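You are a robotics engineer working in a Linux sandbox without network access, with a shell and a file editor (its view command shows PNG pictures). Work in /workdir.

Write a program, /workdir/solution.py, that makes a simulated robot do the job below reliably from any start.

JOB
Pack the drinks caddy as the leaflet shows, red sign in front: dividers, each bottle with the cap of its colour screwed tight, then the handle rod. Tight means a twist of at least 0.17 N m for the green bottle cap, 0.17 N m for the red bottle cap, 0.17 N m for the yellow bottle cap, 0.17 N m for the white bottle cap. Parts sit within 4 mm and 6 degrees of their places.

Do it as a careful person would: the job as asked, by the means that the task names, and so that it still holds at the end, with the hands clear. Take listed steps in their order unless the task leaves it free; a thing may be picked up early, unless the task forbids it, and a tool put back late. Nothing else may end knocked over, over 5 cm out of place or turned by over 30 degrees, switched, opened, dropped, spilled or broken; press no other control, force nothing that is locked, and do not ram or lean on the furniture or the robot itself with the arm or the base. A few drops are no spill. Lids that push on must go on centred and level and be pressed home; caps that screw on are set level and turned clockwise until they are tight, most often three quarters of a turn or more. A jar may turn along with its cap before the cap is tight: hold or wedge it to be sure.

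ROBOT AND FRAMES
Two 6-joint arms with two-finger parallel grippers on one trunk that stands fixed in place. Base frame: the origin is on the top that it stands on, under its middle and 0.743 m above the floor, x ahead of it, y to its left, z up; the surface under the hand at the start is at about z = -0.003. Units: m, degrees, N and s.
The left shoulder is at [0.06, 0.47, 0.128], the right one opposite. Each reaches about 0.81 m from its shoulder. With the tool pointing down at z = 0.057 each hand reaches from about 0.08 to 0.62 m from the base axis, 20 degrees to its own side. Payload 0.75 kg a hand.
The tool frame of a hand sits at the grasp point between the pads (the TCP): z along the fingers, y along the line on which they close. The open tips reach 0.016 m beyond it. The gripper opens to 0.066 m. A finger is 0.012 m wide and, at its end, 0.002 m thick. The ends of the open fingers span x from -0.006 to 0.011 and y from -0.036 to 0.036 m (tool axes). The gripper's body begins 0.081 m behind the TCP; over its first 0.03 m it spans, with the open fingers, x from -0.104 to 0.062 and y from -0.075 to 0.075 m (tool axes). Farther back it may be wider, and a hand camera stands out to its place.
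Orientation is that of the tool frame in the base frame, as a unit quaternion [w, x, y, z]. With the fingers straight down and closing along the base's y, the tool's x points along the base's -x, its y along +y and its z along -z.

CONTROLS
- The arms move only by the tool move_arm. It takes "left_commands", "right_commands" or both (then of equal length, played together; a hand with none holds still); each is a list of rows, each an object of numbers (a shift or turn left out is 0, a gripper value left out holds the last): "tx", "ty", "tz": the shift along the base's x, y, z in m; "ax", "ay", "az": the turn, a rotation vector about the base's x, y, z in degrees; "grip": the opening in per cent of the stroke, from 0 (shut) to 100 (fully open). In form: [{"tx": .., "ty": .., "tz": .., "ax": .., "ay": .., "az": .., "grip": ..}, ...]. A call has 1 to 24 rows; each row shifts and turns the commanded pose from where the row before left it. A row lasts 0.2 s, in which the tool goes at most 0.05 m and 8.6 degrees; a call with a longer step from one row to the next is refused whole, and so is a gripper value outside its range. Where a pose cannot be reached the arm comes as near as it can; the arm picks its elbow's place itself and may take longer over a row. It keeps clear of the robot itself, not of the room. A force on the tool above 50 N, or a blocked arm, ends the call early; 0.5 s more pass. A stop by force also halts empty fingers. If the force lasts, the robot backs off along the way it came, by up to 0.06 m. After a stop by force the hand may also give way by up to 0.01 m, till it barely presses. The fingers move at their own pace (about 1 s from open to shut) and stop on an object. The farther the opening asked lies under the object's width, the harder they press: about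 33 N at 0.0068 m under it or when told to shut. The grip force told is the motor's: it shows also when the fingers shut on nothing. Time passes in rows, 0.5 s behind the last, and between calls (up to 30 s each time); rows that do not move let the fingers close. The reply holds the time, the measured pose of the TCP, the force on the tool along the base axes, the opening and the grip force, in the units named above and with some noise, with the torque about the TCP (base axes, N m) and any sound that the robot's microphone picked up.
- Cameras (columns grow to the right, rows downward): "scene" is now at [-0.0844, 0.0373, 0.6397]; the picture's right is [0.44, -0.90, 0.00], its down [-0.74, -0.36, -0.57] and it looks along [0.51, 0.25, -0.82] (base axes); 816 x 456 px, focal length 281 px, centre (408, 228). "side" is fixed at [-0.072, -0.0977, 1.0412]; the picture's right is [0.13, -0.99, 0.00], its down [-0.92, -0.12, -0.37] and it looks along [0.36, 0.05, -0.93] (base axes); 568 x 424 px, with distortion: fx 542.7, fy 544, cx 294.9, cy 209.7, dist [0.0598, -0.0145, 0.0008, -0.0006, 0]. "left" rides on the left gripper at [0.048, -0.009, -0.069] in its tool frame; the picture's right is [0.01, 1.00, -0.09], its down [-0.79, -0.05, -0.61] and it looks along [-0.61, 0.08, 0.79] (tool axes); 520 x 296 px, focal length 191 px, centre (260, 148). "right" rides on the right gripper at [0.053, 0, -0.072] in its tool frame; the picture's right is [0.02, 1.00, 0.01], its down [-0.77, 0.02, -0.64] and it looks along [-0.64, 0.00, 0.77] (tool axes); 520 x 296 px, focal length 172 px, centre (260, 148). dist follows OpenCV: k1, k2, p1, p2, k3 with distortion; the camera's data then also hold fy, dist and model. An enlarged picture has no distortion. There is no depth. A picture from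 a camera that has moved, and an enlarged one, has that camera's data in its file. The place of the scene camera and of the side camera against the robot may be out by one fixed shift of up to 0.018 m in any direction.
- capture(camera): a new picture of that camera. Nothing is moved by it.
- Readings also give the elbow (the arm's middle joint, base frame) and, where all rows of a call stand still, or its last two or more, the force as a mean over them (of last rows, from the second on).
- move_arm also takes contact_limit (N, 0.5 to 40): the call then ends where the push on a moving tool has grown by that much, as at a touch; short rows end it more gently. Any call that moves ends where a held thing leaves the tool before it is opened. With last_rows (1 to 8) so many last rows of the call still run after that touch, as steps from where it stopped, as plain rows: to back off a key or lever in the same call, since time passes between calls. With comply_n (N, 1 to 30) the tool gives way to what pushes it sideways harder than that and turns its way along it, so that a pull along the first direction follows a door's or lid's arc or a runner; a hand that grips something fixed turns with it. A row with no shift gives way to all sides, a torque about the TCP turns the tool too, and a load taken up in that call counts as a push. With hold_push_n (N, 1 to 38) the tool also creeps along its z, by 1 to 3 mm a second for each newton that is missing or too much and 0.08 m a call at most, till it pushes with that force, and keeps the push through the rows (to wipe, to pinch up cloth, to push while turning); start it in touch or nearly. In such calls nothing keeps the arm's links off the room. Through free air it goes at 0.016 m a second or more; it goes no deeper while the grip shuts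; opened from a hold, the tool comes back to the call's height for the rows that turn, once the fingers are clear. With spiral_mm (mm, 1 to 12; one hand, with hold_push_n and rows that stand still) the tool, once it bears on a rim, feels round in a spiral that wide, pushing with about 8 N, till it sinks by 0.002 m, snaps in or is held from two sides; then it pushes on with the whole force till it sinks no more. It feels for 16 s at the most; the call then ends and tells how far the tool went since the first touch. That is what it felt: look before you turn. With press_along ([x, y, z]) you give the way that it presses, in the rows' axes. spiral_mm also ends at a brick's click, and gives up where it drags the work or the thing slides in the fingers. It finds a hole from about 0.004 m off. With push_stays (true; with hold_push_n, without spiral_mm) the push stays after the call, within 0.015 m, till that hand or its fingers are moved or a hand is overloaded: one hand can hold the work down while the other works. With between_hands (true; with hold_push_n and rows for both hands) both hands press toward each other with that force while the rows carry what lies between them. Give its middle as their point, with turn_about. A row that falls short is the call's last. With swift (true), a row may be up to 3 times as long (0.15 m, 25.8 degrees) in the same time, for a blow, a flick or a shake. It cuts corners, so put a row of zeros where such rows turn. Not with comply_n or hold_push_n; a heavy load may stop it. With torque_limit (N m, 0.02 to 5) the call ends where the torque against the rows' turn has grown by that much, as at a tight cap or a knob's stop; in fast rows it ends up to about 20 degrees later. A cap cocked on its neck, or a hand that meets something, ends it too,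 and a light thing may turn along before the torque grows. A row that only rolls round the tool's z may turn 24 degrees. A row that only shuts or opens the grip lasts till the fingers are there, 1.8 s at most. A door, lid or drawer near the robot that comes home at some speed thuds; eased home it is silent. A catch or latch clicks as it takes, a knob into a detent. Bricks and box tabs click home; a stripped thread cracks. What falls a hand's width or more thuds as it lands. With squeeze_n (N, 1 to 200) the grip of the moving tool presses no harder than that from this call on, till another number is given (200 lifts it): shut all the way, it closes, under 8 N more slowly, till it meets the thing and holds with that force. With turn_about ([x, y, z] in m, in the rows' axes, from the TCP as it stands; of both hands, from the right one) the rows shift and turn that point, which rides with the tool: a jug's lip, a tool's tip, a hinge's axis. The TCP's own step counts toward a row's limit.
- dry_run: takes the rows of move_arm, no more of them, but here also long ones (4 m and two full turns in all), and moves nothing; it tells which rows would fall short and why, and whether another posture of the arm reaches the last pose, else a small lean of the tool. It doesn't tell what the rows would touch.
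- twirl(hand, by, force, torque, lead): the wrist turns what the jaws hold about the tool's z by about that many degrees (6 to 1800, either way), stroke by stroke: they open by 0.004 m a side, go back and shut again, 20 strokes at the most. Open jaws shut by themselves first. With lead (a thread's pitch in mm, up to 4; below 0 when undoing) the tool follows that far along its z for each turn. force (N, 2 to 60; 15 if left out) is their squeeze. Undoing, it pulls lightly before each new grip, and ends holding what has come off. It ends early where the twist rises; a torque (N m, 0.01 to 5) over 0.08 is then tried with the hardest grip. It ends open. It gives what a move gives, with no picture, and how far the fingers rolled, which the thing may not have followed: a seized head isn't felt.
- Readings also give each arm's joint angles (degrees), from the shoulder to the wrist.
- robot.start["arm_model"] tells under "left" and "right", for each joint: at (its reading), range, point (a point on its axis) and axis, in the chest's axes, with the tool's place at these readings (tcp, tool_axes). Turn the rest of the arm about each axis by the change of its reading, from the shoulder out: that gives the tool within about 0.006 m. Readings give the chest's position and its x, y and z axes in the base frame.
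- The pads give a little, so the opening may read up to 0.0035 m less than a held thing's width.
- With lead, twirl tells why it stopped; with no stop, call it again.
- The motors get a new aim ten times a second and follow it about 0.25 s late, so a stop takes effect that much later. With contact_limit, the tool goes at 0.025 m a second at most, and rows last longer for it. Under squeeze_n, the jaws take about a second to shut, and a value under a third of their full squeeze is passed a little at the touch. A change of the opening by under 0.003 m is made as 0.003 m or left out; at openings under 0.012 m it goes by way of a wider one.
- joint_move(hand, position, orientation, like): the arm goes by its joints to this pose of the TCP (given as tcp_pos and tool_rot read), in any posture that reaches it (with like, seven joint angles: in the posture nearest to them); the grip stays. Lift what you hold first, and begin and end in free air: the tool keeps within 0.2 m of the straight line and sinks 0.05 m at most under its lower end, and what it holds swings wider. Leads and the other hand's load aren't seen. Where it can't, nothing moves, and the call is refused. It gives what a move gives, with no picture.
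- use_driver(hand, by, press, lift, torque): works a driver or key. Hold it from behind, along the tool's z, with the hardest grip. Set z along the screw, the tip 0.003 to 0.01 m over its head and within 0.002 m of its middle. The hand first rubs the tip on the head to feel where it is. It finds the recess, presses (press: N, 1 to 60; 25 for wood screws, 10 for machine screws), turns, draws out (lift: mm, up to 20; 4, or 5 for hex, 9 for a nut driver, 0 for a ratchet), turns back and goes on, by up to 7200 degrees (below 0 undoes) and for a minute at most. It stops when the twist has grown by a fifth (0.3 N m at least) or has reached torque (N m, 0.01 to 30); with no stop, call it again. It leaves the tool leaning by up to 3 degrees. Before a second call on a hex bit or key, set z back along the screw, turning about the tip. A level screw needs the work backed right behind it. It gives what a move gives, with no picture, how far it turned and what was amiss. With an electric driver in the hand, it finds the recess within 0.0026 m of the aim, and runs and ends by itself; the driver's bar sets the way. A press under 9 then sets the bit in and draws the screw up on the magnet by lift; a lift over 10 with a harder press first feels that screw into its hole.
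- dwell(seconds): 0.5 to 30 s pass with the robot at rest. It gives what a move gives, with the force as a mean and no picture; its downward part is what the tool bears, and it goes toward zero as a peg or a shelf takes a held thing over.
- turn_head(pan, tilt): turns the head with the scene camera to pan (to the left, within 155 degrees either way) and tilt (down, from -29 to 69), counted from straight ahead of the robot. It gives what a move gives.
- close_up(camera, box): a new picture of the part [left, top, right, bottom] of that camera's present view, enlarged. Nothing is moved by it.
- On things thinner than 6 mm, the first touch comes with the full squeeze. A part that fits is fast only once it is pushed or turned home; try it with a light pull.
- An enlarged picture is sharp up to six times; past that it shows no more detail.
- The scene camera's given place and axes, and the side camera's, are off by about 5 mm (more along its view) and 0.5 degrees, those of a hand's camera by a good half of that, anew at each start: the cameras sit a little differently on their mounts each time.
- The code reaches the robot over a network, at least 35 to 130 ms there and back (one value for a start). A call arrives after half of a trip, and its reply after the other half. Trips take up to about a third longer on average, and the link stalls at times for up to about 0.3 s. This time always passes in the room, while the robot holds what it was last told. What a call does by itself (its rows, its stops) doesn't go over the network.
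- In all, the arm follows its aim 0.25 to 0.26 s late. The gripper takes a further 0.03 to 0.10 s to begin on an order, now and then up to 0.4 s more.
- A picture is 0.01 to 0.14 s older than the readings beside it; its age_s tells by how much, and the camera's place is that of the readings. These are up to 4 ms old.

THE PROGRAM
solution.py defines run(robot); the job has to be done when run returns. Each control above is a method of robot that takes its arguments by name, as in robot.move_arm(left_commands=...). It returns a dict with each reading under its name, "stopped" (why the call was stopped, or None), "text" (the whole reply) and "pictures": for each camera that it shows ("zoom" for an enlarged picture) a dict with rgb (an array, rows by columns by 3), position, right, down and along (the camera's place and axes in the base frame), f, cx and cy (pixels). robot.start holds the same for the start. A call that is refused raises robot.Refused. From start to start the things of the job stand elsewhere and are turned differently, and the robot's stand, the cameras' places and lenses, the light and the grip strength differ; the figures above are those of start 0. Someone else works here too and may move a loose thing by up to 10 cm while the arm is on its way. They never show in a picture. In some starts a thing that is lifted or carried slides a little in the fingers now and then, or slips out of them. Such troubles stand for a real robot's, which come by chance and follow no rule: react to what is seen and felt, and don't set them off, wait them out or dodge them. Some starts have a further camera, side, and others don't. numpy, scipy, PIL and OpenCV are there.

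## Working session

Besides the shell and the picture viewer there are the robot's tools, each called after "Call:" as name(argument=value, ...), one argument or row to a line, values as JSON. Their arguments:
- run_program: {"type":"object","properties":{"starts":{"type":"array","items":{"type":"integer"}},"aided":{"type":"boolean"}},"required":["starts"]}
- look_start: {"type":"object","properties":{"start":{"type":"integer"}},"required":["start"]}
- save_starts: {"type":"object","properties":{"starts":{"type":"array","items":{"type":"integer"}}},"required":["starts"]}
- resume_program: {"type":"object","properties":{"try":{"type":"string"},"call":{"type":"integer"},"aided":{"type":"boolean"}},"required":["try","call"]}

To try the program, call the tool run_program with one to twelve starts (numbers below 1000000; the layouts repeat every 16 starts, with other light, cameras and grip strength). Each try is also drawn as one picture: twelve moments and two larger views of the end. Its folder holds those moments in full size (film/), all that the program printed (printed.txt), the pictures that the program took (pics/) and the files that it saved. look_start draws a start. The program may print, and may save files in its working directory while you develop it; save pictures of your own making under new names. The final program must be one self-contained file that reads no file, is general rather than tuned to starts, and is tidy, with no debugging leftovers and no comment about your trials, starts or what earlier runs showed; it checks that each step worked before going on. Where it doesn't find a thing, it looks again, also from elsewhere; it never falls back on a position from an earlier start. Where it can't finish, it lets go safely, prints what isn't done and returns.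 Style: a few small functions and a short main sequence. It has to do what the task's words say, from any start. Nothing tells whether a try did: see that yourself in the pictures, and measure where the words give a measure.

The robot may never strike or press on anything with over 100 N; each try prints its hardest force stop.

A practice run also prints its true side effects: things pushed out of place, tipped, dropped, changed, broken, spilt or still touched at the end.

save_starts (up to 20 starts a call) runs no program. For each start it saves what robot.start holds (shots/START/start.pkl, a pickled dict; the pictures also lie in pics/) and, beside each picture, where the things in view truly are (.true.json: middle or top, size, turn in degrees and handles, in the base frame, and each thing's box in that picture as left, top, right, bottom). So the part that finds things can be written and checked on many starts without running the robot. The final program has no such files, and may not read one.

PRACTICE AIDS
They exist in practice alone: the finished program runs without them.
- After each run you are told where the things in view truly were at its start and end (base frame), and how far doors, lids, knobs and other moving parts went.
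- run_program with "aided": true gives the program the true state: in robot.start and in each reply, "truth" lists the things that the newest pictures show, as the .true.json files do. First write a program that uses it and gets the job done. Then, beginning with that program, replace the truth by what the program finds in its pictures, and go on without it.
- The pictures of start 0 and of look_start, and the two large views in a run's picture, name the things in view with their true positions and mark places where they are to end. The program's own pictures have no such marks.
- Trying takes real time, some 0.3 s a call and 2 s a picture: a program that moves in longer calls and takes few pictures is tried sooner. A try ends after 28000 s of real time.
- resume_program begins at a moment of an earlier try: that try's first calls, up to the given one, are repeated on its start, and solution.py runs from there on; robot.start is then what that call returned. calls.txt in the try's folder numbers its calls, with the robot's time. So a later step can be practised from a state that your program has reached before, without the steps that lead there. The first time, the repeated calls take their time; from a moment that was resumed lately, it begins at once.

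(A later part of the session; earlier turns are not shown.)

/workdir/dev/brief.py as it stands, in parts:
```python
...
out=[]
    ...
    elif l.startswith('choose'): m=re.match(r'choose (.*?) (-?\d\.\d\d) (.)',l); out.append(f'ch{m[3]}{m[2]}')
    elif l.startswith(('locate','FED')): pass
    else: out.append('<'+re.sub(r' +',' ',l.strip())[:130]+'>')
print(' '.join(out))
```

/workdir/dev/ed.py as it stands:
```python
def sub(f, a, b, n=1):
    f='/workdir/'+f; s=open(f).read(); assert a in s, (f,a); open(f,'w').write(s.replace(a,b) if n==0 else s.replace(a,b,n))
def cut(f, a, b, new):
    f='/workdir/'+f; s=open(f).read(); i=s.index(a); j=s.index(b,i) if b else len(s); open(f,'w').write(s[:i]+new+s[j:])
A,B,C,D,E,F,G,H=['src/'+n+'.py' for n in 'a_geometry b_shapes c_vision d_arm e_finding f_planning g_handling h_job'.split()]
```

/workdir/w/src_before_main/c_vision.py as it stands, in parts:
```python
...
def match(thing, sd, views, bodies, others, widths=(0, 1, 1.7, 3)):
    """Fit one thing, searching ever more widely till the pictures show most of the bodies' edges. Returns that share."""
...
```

Call:
run_program(
  starts=[0,2,4,5],
  aided=true,
)

```text
start 0: the program ran to its end; ended at 377 s after 350 calls; force stops 0; side effects: drinks caddy on the floor; drinks long on the floor; picture: runs/024_start0/film.png
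truly, at the start (base frame, m): drinks caddy middle [0.231, -0.067, 0.096], turned -118.0 degrees; long pale divider middle [0.345, 0.263, 0.04], turned -127.0 degrees; short dark divider middle [0.341, 0.192, 0.04], turned 177.0 degrees; cane juice bottle middle [0.503, -0.119, 0.065], turned 55.0 degrees; rose drink bottle middle [0.494, -0.048, 0.065], turned -9.0 degrees; turmeric drink bottle middle [0.416, -0.023, 0.065], turned -97.0 degrees; coconut milk bottle middle [0.413, -0.117, 0.065], turned 61.0 degrees; handle rod middle [0.349, 0.334, 0.025], turned 177.0 degrees; green bottle cap middle [0.314, 0.108, 0.016], turned 149.0 degrees; red bottle cap middle [0.423, 0.136, 0.016], turned 68.0 degrees; yellow bottle cap middle [0.364, 0.12, 0.016], turned -163.0 degrees; white bottle cap middle [0.254, 0.117, 0.016], turned 6.0 degrees; divider board middle [0.343, 0.228, 0.01], turned -3.0 degrees; bottle tray middle [0.454, -0.08, 0.004], turned -99.0 degrees; packed snack box middle [0.689, 0.19, 0.228], turned -88.0 degrees; packed snack box middle [0.699, 0.188, 0.171], turned -90.0 degrees
truly, at the end (base frame, m): drinks caddy middle [-1.119, -0.73, -0.644], turned 172.0 degrees; long pale divider middle [-0.824, -0.254, -0.741], turned 43.0 degrees; short dark divider middle [0.341, 0.192, 0.04], turned 177.0 degrees; cane juice bottle middle [0.503, -0.119, 0.065], turned 55.0 degrees; rose drink bottle middle [0.494, -0.048, 0.065], turned -9.0 degrees; turmeric drink bottle middle [0.416, -0.023, 0.065], turned -97.0 degrees; coconut milk bottle middle [0.413, -0.117, 0.065], turned 61.0 degrees; handle rod middle [0.349, 0.334, 0.025], turned 177.0 degrees; green bottle cap middle [0.314, 0.108, 0.016], turned 149.0 degrees; red bottle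 cap middle [0.423, 0.136, 0.016], turned 68.0 degrees; yellow bottle cap middle [0.364, 0.12, 0.016], turned -163.0 degrees; white bottle cap middle [0.254, 0.117, 0.016], turned 6.0 degrees; divider board middle [0.343, 0.228, 0.01], turned -3.0 degrees

start 2: the program ran to its end; ended at 278 s after 258 calls; force stops 1, the hardest at 59 N; side effects: drinks caddy is still touched; picture: runs/024_start2/film.png
truly, at the start (base frame, m): drinks caddy middle [0.189, -0.062, 0.089], turned -85.0 degrees; long pale divider middle [0.262, 0.282, 0.034], turned 177.0 degrees; short dark divider middle [0.264, 0.192, 0.034], turned 74.0 degrees; cane juice bottle middle [0.369, -0.019, 0.058], turned -98.0 degrees; rose drink bottle middle [0.411, -0.107, 0.058], turned -123.0 degrees; turmeric drink bottle middle [0.43, -0.035, 0.058], turned 15.0 degrees; coconut milk bottle middle [0.351, -0.1, 0.058], turned -97.0 degrees; handle rod middle [0.268, 0.336, 0.018], turned 175.0 degrees; green bottle cap middle [0.336, 0.138, 0.01], turned 173.0 degrees; red bottle cap middle [0.164, 0.118, 0.01], turned -10.0 degrees; yellow bottle cap middle [0.221, 0.127, 0.01], turned 142.0 degrees; white bottle cap middle [0.275, 0.122, 0.01], turned -66.0 degrees; divider board middle [0.258, 0.23, 0.004], turned -5.0 degrees; bottle tray middle [0.396, -0.064, -0.003], turned -97.0 degrees; leaflet middle [0.625, -0.197, 0.12], turned -88.0 degrees; packed snack box middle [0.594, 0.236, 0.213], turned -81.0 degrees
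truly, at the end (base frame, m): drinks caddy middle [0.368, 0.274, 0.12], turned 11.0 degrees; long pale divider middle [0.37, 0.272, 0.062], turned -169.0 degrees; short dark divider middle [0.313, 0.017, 0.041], turned -95.0 degrees; cane juice bottle middle [0.458, -0.173, 0.058], turned -62.0 degrees; rose drink bottle middle [0.501, -0.201, 0.058], turned -148.0 degrees; turmeric drink bottle middle [0.498, -0.148, 0.058], turned 26.0 degrees; coconut milk bottle middle [0.424, -0.207, 0.058], turned -83.0 degrees; handle rod middle [0.266, 0.339, 0.018], turned 175.0 degrees; green bottle cap middle [0.307, 0.167, 0.01], turned -140.0 degrees; red bottle cap middle [0.161, 0.121, 0.01], turned -10.0 degrees; yellow bottle cap middle [0.219, 0.13, 0.01], turned 142.0 degrees; white bottle cap middle [0.273, 0.125, 0.01], turned -66.0 degrees; divider board middle [0.255, 0.234, 0.004], turned -5.0 degrees; packed snack box middle [0.594, 0.236, 0.213], turned -81.0 degrees; packed snack box middle [0.604, 0.236, 0.162], turned -83.0 degrees; packed snack box middle [0.576, 0.309, 0.016], turned -43.0 degrees

start 4: the program ran to its end; ended at 1288 s after 1251 calls; force stops 0; side effects: none; picture: runs/024_start4/film.png
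truly, at the start (base frame, m): drinks caddy middle [0.233, -0.001, 0.087], turned -91.0 degrees; long pale divider middle [0.252, 0.296, 0.036], turned -174.0 degrees; short dark divider middle [0.258, 0.23, 0.036], turned 99.0 degrees; cane juice bottle middle [0.393, -0.082, 0.058], turned 5.0 degrees; rose drink bottle middle [0.454, -0.054, 0.058], turned 38.0 degrees; turmeric drink bottle middle [0.484, 0.011, 0.058], turned -94.0 degrees; coconut milk bottle middle [0.389, 0.022, 0.058], turned -129.0 degrees; handle rod middle [0.221, 0.353, 0.019], turned -6.0 degrees; green bottle cap middle [0.201, 0.137, 0.013], turned -11.0 degrees; red bottle cap middle [0.33, 0.201, 0.013], turned -7.0 degrees; yellow bottle cap middle [0.29, 0.168, 0.013], turned -68.0 degrees; white bottle cap middle [0.248, 0.151, 0.013], turned 42.0 degrees; divider board middle [0.255, 0.263, 0.008], turned 6.0 degrees; bottle tray middle [0.425, -0.018, 0.002], turned -85.0 degrees; packed snack box middle [0.616, 0.276, 0.228], turned -68.0 degrees; packed snack box middle [0.627, 0.278, 0.17], turned -71.0 degrees
truly, at the end (base frame, m): drinks caddy middle [0.102, -0.117, 0.087], turned 134.0 degrees; long pale divider middle [0.102, -0.117, 0.033], turned -46.0 degrees; short dark divider middle [0.102, -0.117, 0.033], turned -136.0 degrees; cane juice bottle middle [0.14, -0.118, 0.06], turned -46.0 degrees; rose drink bottle middle [0.099, -0.074, 0.06], turned 134.0 degrees; turmeric drink bottle middle [0.103, -0.156, 0.06], turned 134.0 degrees; coconut milk bottle middle [0.063, -0.116, 0.06], turned 136.0 degrees; handle rod middle [0.219, 0.356, 0.019], turned -6.0 degrees; green bottle cap middle [0.14, -0.118, 0.113], turned -115.0 degrees; red bottle cap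 middle [0.099, -0.074, 0.113], turned 48.0 degrees; yellow bottle cap middle [0.103, -0.156, 0.119], turned 80.0 degrees; white bottle cap middle [0.063, -0.116, 0.119], turned -178.0 degrees; divider board middle [0.254, 0.266, 0.008], turned 6.0 degrees

start 5: the simulator could not run this start; take another
```

```bash
cd /workdir && python3 - <<'E'
exec(open('/workdir/dev/ed.py').read())
sub('dev/brief.py',"""    elif l.startswith(('locate','FED')): pass""","""    elif l.startswith(('locate','FED')): pass
    elif l.startswith('   roll'): out.append('r'+l.split()[1]+':'+l.split()[2].replace('0.','.'))
    elif l.startswith('DONE'): out.append('DONE '+re.sub(r' +',' ',re.sub(r'(-?\\d+\\.\\d)\\d',r'\\1',l[5:])))
    elif re.match(r'#\\d+ v\\d+ caddy',l): out.append('<'+re.sub(r' +',' ',re.sub(r'(\\d)\\.\\d{0,2}([ \\]])',r'\\1\\2',l))+'>')""")
E
python3 dev/brief.py runs/024_start0/log.txt | cut -c1-2500; python3 dev/brief.py runs/024_start2/log.txt | cut -c1-2500
```

```text
v2:.61 v3:.58 chr1.15 chr1.15 v4:.59 chr1.21 v5:.62 ok <grip 8.5> v7:.67/.67 ok v9:.71/.71 BLOCK(-3.3,F9.0) <#55 v10 caddy [181 -40 6] -89 moved [-3 -0 -0] [ 0 -0 0] ([0.186, -0.053, 0.096], -90.0)> DONE est [-0. -0. 99.1 0. ] true [ 0. 0. 99. 0.] tilt 0 44s |1 56
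 chl0.58 v11:.74 chl0.49 v12:.71 ok <grip 3.9> <#71 STOP stopped in row 1 (left hand): the held thing left the tool; the commanded pose is now the measured one> <Trouble: the left arm was stopped in row 1 (left hand): the held thing left the tool; the commanded pose is now the measured one.> <#81 v13 caddy [181 -40 5] -89 moved [ 0 0 -0] [0 0 0] ([0.186, -0.053, 0.096], -90.0)> chl0.31 v15:.87 chl0.56 v16:.76 ok <grip 3.9> v18:.69/.79 ok v20:.67/.78 ok v22:.66/.77 ok <#112 MOVED caddy 3 0 0 13 0> v24:.46/.61!-14,2,16,1t5 <#115 MOVED caddy 0 -13 1 10 1> <#116 MOVED caddy 1 -4 -1 2 -1> ok v26:.31/.64!-11,-5,24,11t4 <#124 MOVED caddy 6 -6 0 3 0> <#125 MOVED caddy 2 -3 0 1 0> ok v28:.40/.59!-9,3,18,-0t5 <#133 MOVED caddy 2 -5 0 8 0> <#134 MOVED caddy 2 -5 0 4 1> ok v30:.39/.65!-12,6,17,1t3 <#137 MOVED caddy 0 -11 0 9 -1> <#138 MOVED caddy 2 -4 0 1 0> ok v32:.39/.76!-7,5,17,0t4 <#142 MOVED long divider 0 1 -8 -1 -3> v34:.63 <Trouble: the long divider is not down in its slots.> <#156 v35 caddy [199 -91 5] -38 moved [ 18 -51 -0] [-0 -0 50] ([0.204, -0.104, 0.096], -39.0)> chr0.11 v37:.56 chr0.30 v39:.46 ok <#174 MOVED long divider -2 -2 1 -4 0> <grip 3.9> v41:.40/.46 ok v43:.41/.45!4,3,2,-0t2 ok v45:.42/.52!-10,-6,0,0t6 ok <#198 MOVED caddy -7 -12 0 -6 0> v47:.45/.60!-7,0,-0,0t5 <#201 MOVED caddy -6 -9 0 -6 0> <#204 MOVED caddy -2 -3 0 -2 0> ok v49:.45/.56!-7,0,1,0t4 <#207 MOVED caddy -5 -7 0 -3 0> <#208 MOVED caddy -2 -6 0 -1 0> <#212 MOVED caddy 1 -4 0 -1 0> BLOCK(-1.1,F7.2) ok v51:.44/.52!-7,0,-2,-1t6 <#220 MOVED caddy -5 -6 0 -4 0> <#221 MOVED caddy -3 -3 0 -3 0> ok v53:.45/.55!-8,1,0,-1t5 <#228 MOVED caddy -8 -8 0 -6 0> ok v55:.45/.54!-7,1,-0,-1t5 <#232 MOVED caddy -8 -12 0 -6 0> <#233 MOVED caddy -2 -3 0 0 0> BLOCK(-5.1,F7.3) <#236 MOVED caddy -5 -4 0 -3 0> ok v57:.45/.49!-6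,-0,-3,-1t6 <#242 MOVED caddy -4 -2 0 -3 0> <#243 MOVED caddy -4 -2 0 -2 0> ok v59:.45/.55!-3,2,-1,-0t8 <#247 MOVED caddy -12 -8 0 -8 0> <#250 MOVED caddy -3 -2 0 -2 0> ok v61:.47/.59!1,2,1,0t6 <#253 MOVED caddy -10 -3 0 -6 0> BLOCK(-13.7,F16.7) <#255 MOVED caddy -8 -12 0 -3 0> <#256 MOVED caddy 2 5 0 0 1> <#257 MOVED caddy 3 3 0 -1 -1> ok v63:.43/.47!0,1,-1,-1t4 <#260 MOVED caddy -7 0 0 -5 0> <#261 MOVED caddy -4 -1 0 -2 0> ok v65:.43/.58!-0,3,1,0t4 <#264 MOVED caddy -9 -3 0 -6 0> ok v67:.45/.54!0,3,2,-1t5 <#269 MOVED caddy -10 -1 0 -5 0> <#271 MOVED caddy -4 -3 0 -1 0> BLOCK(-5.9,F7.9) ok v69:.44/.59!-1,3,-1,0t7 <#278 MOVED caddy -10 1 0 -6 0> ok v71:.44/.61!-14,2,1,1t6 <#284 MOVED cad
v2:.64 v3:.57 chl0.92 chr1.17 chr1.17 v4:.64 chr1.21 v5:.66 ok <grip 8.9> v7:.70/.70 ok v9:.71/.71 BLOCK(-9.0,F8.4) <#54 v10 caddy [186 -38 11] -90 moved [1 1 0] [-0 -0 -0] ([0.183, -0.035, 0.089], -90.0)> DONE est [ 0. 0. 98.2 0. ] true [ 0. 0. 99. 0.] tilt 0 46s |1 55
 chl0.86 v11:.70 chl0.91 v12:.69 ok <grip 3.8> v14:.69/.77 ok v16:.70/.79 ok v18:.69/.78 ok <#92 MOVED caddy -4 3 0 3 0> v20:.71/.83 ok v22:.72/.84 ok v24:.73/.87 ok v26:.73/.89 ok v28:.70/.89 <#110 MOVED long divider 2 -1 -22 0 -1> v30:.71 DONE est [ 0.6 0.7 41.1 0.0] true [ 1.0 0.9 41. 0. ] tilt 0 63s |2 113
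 chl0.58 v31:.85 chl0.68 v32:.87 ok <grip 3.8> <#134 MOVED caddy 3 -79 0 3 0> <#135 MOVED caddy 9 -18 0 -3 0> v34:.29/.50!122,0,11,-4t2 <Trouble: the caddy is not where it was.> <#140 v35 caddy [ 194 -133 10] -87 moved [ 7 -94 -0] [-0 -0 3] ([0.191, -0.13, 0.089], -87.0)> <#144 MOVED caddy 3 -3 0 -1 0> <#145 MOVED caddy 59 -3 3 2 3> v37:.19/.56!35,46,11,-3t15 <Trouble: the caddy is not where it was.> <#148 MOVED caddy 2 5 3 1 -2> <#149 MOVED caddy 17 2 11 5 1> <#151 v38 caddy [ 277 -133 18] -80 moved [83 0 7] [0 1 7] ([0.273, -0.129, 0.104], -80.0)> <#152 MOVED caddy -95 164 82 0 3> <#152 MOVED white bottle 4 0 0 3 0> <#153 MOVED caddy 83 16 -45 5 3> <#154 MOVED caddy 3 -3 -15 0 -1> <#155 MOVED caddy 90 -148 -25 6 -4> <#155 MOVED green bottle 70 -72 0 30 0> <#155 MOVED red bottle 57 -52 0 19 0> <#155 MOVED yellow bottle 50 -38 0 7 0> <#155 MOVED white bottle 68 -79 0 14 0> v40:.26/.50!13,49,12,7t13 <Trouble: the caddy is not where it was.> <#162 v41 caddy [ 361 -104 19] -68 moved [83 29 1] [ 0 -1 11] ([0.353, -0.1, 0.103], -68.0)> <#163 MOVED caddy -105 163 29 -3 0> <#164 MOVED caddy 100 27 8 12 -2> <#165 MOVED caddy 84 -135 -36 -2 1> <#165 MOVED green bottle 16 -49 0 4 1> <#165 MOVED red bottle 11 -29 0 -13 1> <#165 MOVED yellow bottle 14 -43 0 3 0> <#165 MOVED white bottle 3 -15 0 -5 0> <#166 MOVED caddy 2 -3 -1 1 -2> <#166 MOVED green bottle 1 -4 0 3 -1> <#166 MOVED red bottle 7 1 0 -12 -1> v43:.36/.35!2,59,8,1t9 <#170 MOVED long divider -2 4 1 -1 2> <#179 MOVED long divider 3 -6 -2 1 0> <#179 MOVED green bottle 1 -5 0 0 0> <#179 MOVED yellow bottle 0 -6 0 4 0> BLOCK(4.0,F-0.7) v45:.36/.43!-4,59,30,1t14 <#216 MOVED caddy 3 -3 0 -1 1> <#217 MOVED red bottle 3 -2 0 -4 0> BLOCK(-41.7,F6.7) ok v47:.39/.44!-5,62,37,-2t15 <#226 MOVED yellow bottle 1 -4 0 -1 0> BLOCK(-47.5,F6.7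) ok v49:.38/.46!-6,62,39,-1t16 <#229 MOVED green bottle 0 -4 0 -1 0> BLOCK(-47.9,F7.9) ok v51:.39/.48!-5,68,46,-2t16 <#233 MOVED long divider 1 -4 0 0 1> BLOCK(-55.2,F7.7) ok v53:.39/.47!-4,66,46,-1t16 BLOCK(-55.9,F8.8) ok v55:.39/.48!-4,66,46,-1t16 <#239 MOVED caddy 2 -7 -1 -2 3> <#239 MOVED green bottle 0 -10 0 -2 0> <#239 MOVED red bottle 10 -3 0 -14 0> <#239 MOVED yellow bottle 1 -13 0 -2 0> <#239 MOVED white bottle -3 -4 0 2 0> BLOCK(-53.0,F10.5) ok v57:.39/.49!-8,53,47,-8t18 BLOCK(-58.6,F6.6) ok v59:.45/.48!-7,52,46,-7t18 BLOCK(-58.9,F7.8) ok <Trouble: the short divider does not go in.> <#250 MOVED green bottle 1 -4 0 0 0> <#250 MOVED red bottle 1 -4 0 -1 0> <#250 MOVED yellow bot
```

```bash
cd /workdir && python3 dev/brief.py runs/024_start4/log.txt | cut -c1-1800 | head -40; sed -n 128,137p runs/024_start2/calls.txt
```

```text
v2:.61 v3:.60 chl1.16 chr1.16 chr1.16 v4:.65 chr1.21 v5:.70 ok <grip 8.7> v7:.72/.72 ok v9:.73/.73 BLOCK(-8.4,F6.0) <#51 v10 caddy [184 -40 7] -89 moved [-0 -0 -0] [ 0 -0 0] ([0.182, -0.05, 0.087], -90.0)> DONE est [ 0. 0. 90.6 0. ] true [ 0. 0. 92. 0.] tilt 0 41s |1 52
 chl0.47 v11:.78 chl0.44 v12:.80 ok <grip 3.8> <#66 MOVED short divider -1 4 0 0 0> <#66 MOVED rod -2 3 0 0 0> v14:.68/.76 ok v16:.72/.76 ok v18:.71/.74!2,-0,-2,-1t1 ok v20:.72/.80 ok v22:.73/.82 ok v24:.75/.83 ok v26:.73/.83 ok v28:.73/.81 <#108 MOVED long divider -1 -1 -22 0 -1> v30:.63 DONE est [ 0.1 0.4 37.9 -0.1] true [ 0.0 1. 38. 0. ] tilt 0 61s |2 112
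 chl0.59 v31:.86 chl0.63 v32:.88 ok <grip 3.8> v34:.71/.73 ok v36:.75/.78 ok v38:.74/.78 ok v40:.75/.79 <#157 MOVED caddy -3 2 0 2 -1> BLOCK(-1.3,F14.3) v42:.72/.89 <#169 MOVED short divider -2 3 0 -2 2> v44:.81 DONE est [-0.5 -0.2 37.9 89.9] true [ -0.0 -1. 38. -90. ] tilt 2 61s |3 172
 chr1.08 chr1.08 v45:.73 chr1.15 v46:.70 ok <grip 25.7> v48:.76/.61 ok v50:.77/.65 ok v52:.78/.65 ok v54:.79/.69 ok v56:.78/.69 BLOCK(-1.9,F9.2) v58:.77/.68 v60:.66 DONE est [-28.7 -23.4 65.0 -0.9] true [-29.4 -23.4 65. 0. ] tilt 0 75s |4 240
 chr0.85 chr0.85 v61:.55 chr0.84 v62:.65 ok <grip 31.3> <Trouble: the fingers missed the red bottle.> <#264 v63 caddy [182 -36 7] -88 moved [-2 4 -0] [ 0 -0 1] ([0.179, -0.046, 0.087], -89.0)> chr0.96 chr0.96 v64:.68 chr1.06 v65:.63 ok <grip 24.9> v67:.74/.62 ok v69:.74/.62 ok v71:.77/.58!-2,2,-1,-7t2 ok v73:.76/.59 ok v75:.75/.64 BLOCK(-1.7,F11.0) v77:.75/.68 v79:.64 DONE est [ 27.3 -24.3 64.8 -2.5] true [ 27.5 -24.4 65. -2. ] tilt 0 108s |5 326
 chr-0.05 chr0.98 v80:.67 chr1.03 v81:.66 ok <grip 25.4> BLOCK(-31.0,F7.2) chr1.12 v82:.60 chr1.15 v83:.59 ok <grip 25.4> v85:.74/.67 ok v87:.72/.66 ok v89:.71/.68 ok v91:.72/.68 ok v93:.73/.69 BLOCK(-1.2,F14.3) v95:.76/.72 <#413 MOVED yellow bottle 0 -4 0 0 -1> v97:.71 DONE est [-25.1 25.6 64.8 -1.3] true [-25.5 25.4 65. 0. ] tilt 0 104s |6 416
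 chr0.20 chr1.05 v98:.60 chr1.09 v99:.61 ok <grip 26.1> BLOCK(-21.8,F9.5) chr1.11 v100:.60 chr1.15 v101:.63 ok <grip 25.4> v103:.71/.65 ok v105:.70/.67 ok v107:.73/.65 ok v109:.73/.62 ok v111:.72/.64 BLOCK(-3.0,F14.0) v113:.76/.63 v115:.65 DONE est [27.1 25.5 65.0 -0.1 ] true [26.4 26.5 65. 1. ] tilt 0 110s |7 504
 chl0.62 v116:.71 chl0.67 v117:.68 ok <#522 MOVED green cap -1 4 0 0 0> <grip 33.5> v119:.73/.81 ok v121:.75/.80 ok v123:.77/.78 ok v125:.78/.80 ok BLOCK(-1.6,F13.7) v127:.81/.80 v129:.70 DONE est [-28.6 -22.6 122.7 -29.4] true [-29.4 -23.4 124. -41. ] tilt 0 76s |8 561
 chl0.56 v130:.70 chl0.59 v131:.73 ok <#576 MOVED red cap -2 4 0 0 0> <grip 33.7> v133:.76/.76!1,0,-3,11t4 ok v135:.72/.76!-0,1,-2,11t1 ok v137:.69/.74 ok v139:.72/.75 ok <#607 MOVED long divider 0 4 0 -1 0> BLOCK(-1.0,F8.1) v141:.70/.74 v143:.69 DONE est [ 26.8 -23.5 122.8 -45.2] true [ 27.5 -24.4 124. -59. ] tilt 0 71s |9 617
 chl0.61 v144:.68 chl0.67 v145:.71 ok <#633 MOVED yellow cap -2 5 0 0 0> <grip 34.2> v147:.75/.76!1,-1,-1,67t6 ok v149:.68/.78!0,-0,-2,68t3 ok v151:.71/.78 ok v153:.71/.78 <#659 MOVED yellow bottle -1 4 1 0 2> ok BLOCK(-1.7,F10.8) v155:.78/.74 <#669 MOVED yellow bottle 2 -3 -1 -1 -2> v157:.69 DONE est [-25.7 25.7 123.2 11.9] true [-25.5 26.4 124. -55. ] tilt 0 63s |10 672
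 chl0.55 v158:.75 chl0.58 v159:.62 ok <#688 MOVED white cap 1 4 0 0 0> <grip 33.5> v161:.73/.74!-1,-1,-1,-45t3 ok v163:.71/.61 ok v165:.75/.64 ok v167:.74/.62 ok <#721 MOVED caddy 1 4 0 0 0> BLOCK(-1.8,F8.3) v169:.70/.60!-2,1,-3,-44t1 v171:.58 DONE est [ 25.5 26.2 124.8 1.2] true [ 26.8 25.0 124. 46. ] tilt 0 76s |11 729
 chr0.40 v173:.77 chr0.49 v175:.70 ok <#797 MOVED green cap -3 2 -2 0 2> <#812 MOVED green cap 2 -3 -1 0 -2> <#832 MOVED green cap -2 1 0 0 3> <#832 MOVED green bottle -1 -1 1 -11 3> <#833 MOVED green cap 2 -1 -1 0 -3> <#833 MOVED green bottle 0 0 -1 2 -3> <#839 MOVED short divider 1 -4 0 0 0> <#846 MOVED long divider 0 -4 0 -1 0> <#853 MOVED green cap -3 1 0 0 3> <#853 MOVED green bottle 0 0 1 -2 3> <#854 MOVED green cap 3 -1 -1 0 -3> <#854 MOVED green bottle 0 0 -1 2 -3> <#860 MOVED green cap -2 1 1 0 3> <#860 MOVED green bottle 0 0 1 -2 3> <#861 MOVED green cap 2 -1 -1 0 -3> <#861 MOVED green bottle 0 0 -1 3 -3> <#867 MOVED green cap -2 1 1 0 3> <#868 MOVED caddy 0 -4 0 -1 0> <#874 MOVED green cap -3 1 1 0 3> <#874 MOVED green bottle 0 0 1 -2 3> <#875 MOVED green cap 3 -1 -1 0 -3> <#875 MOVED green bottle 0 0 -1 2 -3> <#881 MOVED green cap -3 2 0 0 3> <#881 MOVED green bottle 0 0 1 -2 3> <#882 MOVED green cap 3 -1 -1 0 -3> <#882 MOVED green bottle 0 1 -1 2 -3> r10:.19 r2.5:.22 r2.5:.25 r2.5:.28 <#891 MOVED caddy -3 -2 0 -4 0> r2.5:.25 <#894 MOVED green cap 5 0 -1 0 -1> <#895 MOVED red cap -2 3 0 0 0> <#895 MOVED red bottle -2 3 0 -2 0> r10:.19 <#896 MOVED caddy -3 1 0 -4 0> r2.5:.23 <#897 MOVED caddy -1 -1 0 -3 0> r2.5:.17 <#898 MOVED white cap -3 -2 0 0 0> <#898 MOVED white bottle -3 -2 0 -2 0> r2.5:.21 <#899 MOVED caddy -3 -2 0 -4 0> r2.5:.24 r2.5:.29 r0:.26 r0:.25 r0:.26 <#904 MOVED caddy -3 -1 0 -4 0> r2.5:.20 <#905 MOVED caddy -1 -1 0 -4 0> r2.5:.19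 r2.5:.27 <#907 MOVED caddy -3 -2 0 -5 0> r2.5:.22 r2.5:.27 <#909 MOVED caddy -3 0 0 -5 0> r2.5:.29 r0:.30 r0:.27 r0:.24 <#913 MOVED white cap -4 -1 0 0 0> <#913 MOVED white bottle -4 -1 0 -3 0> r2.5:.26 <#914 MOVED green cap 0 -5 0 0 -2> <#914 MOVED green bottle -2 -4 0 11 -2> <#915 MOVED caddy 4 16 0 5 0> <grip 29.2
 chr0.39 <#1012 MOVED long divider 4 1 0 -2 0> v192:.56 chr0.27 v194:.64 ok <#1033 MOVED red cap 2 3 0 0 0> <#1033 MOVED red bottle 2 3 0 -9 0> <#1043 MOVED short divider 4 0 0 -2 0> <#1053 MOVED caddy 3 -2 0 -4 0> r10:.12 <#1085 MOVED caddy -1 -3 0 -4 0> <#1105 MOVED yellow cap -2 -3 0 0 0> <#1105 MOVED yellow bottle -2 -3 0 -2 0> <#1113 MOVED caddy -1 -2 0 -3 0> <#1120 MOVED caddy 0 -1 0 -3 0> <#1121 MOVED caddy -2 -3 0 -6 0> <#1122 MOVED caddy -3 -4 0 -8 0> r10:.14 <#1129 MOVED caddy 15 17 0 21 0> <grip 30.9> <#1132 MOVED caddy -2 -7 0 -6 0> r10:.17 r2.5:.18 <#1134 MOVED caddy -3 -3 0 -5 0> r2.5:.16 <#1135 MOVED yellow cap -3 -3 0 0 0> <#1135 MOVED yellow bottle -2 -3 0 -2 0> r2.5:.15 <#1136 MOVED caddy -2 -3 0 -4 0> r2.5:.14 <#1138 MOVED red cap 0 5 -1 0 1> <#1138 MOVED red bottle -1 5 -1 13 1> <#1139 MOVED caddy 15 -8 6 2 5> <grip 3.3> <Trouble: the fingers missed the red cap.> <#1140 MOVED caddy -3 2 -6 0 -5> <#1141 MOVED red cap -3 -19 -1 0 -11> <#1141 MOVED red bottle -1 -9 -2 -4 -11> <#1150 v195 caddy [126 -85 6] 170 moved [ 11 -10 -0] [ 0 0 -36] ([0.121, -0.096, 0.087], 170.0)> chl0.13 v197:.61 chl-0.21 <Trouble: there is no way to take the red bottle.> <#1162 v198 caddy [125 -85 6] 170 moved [-0 0 -0] [0 0 0] ([0.121, -0.096, 0.087], 170.0)> chr0.15 v200:.61 chr0.29 v202:.54 ok <#1184 MOVED white cap 0 -4 0 0 0> <#1184 MOVED white bottle 0 -4 0 0 0> <#1187 MOVED long divider 2 -3 0 -1 1> <#1188 MOVED short divider 1 -4 0 -1 0> <#1188 MOVED green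 cap 1 -4 0 0 0> <#1188 MOVED yellow cap 0 -4 0 0 0> <#1188 MOVED green bottle 1 -4 0 0 0> <#1188 MOVED yellow bottle 0 -4 0 -1 0> <#1189 MOVED caddy 1 -4 0 -1 0> <#1201 MOVED caddy -3 -4 0 -8 0> <#1202 MOVED caddy -5 -2 0 -7 0> r10:.20 r2.5:.17 r2.5:.16 r2.5:.13 <#1206 MOVED caddy 0 -2 0 -4 0> r2.5:.12 r2.5:.13 <#1209
128 152.0 s move_arm
129 153.2 s move_arm
130 154.5 s move_arm
131 155.3 s move_arm
132 159.0 s move_arm
133 159.9 s move_arm
134 163.3 s move_arm
135 164.4 s move_arm
136 164.5 s close_up
137 164.6 s close_up
```

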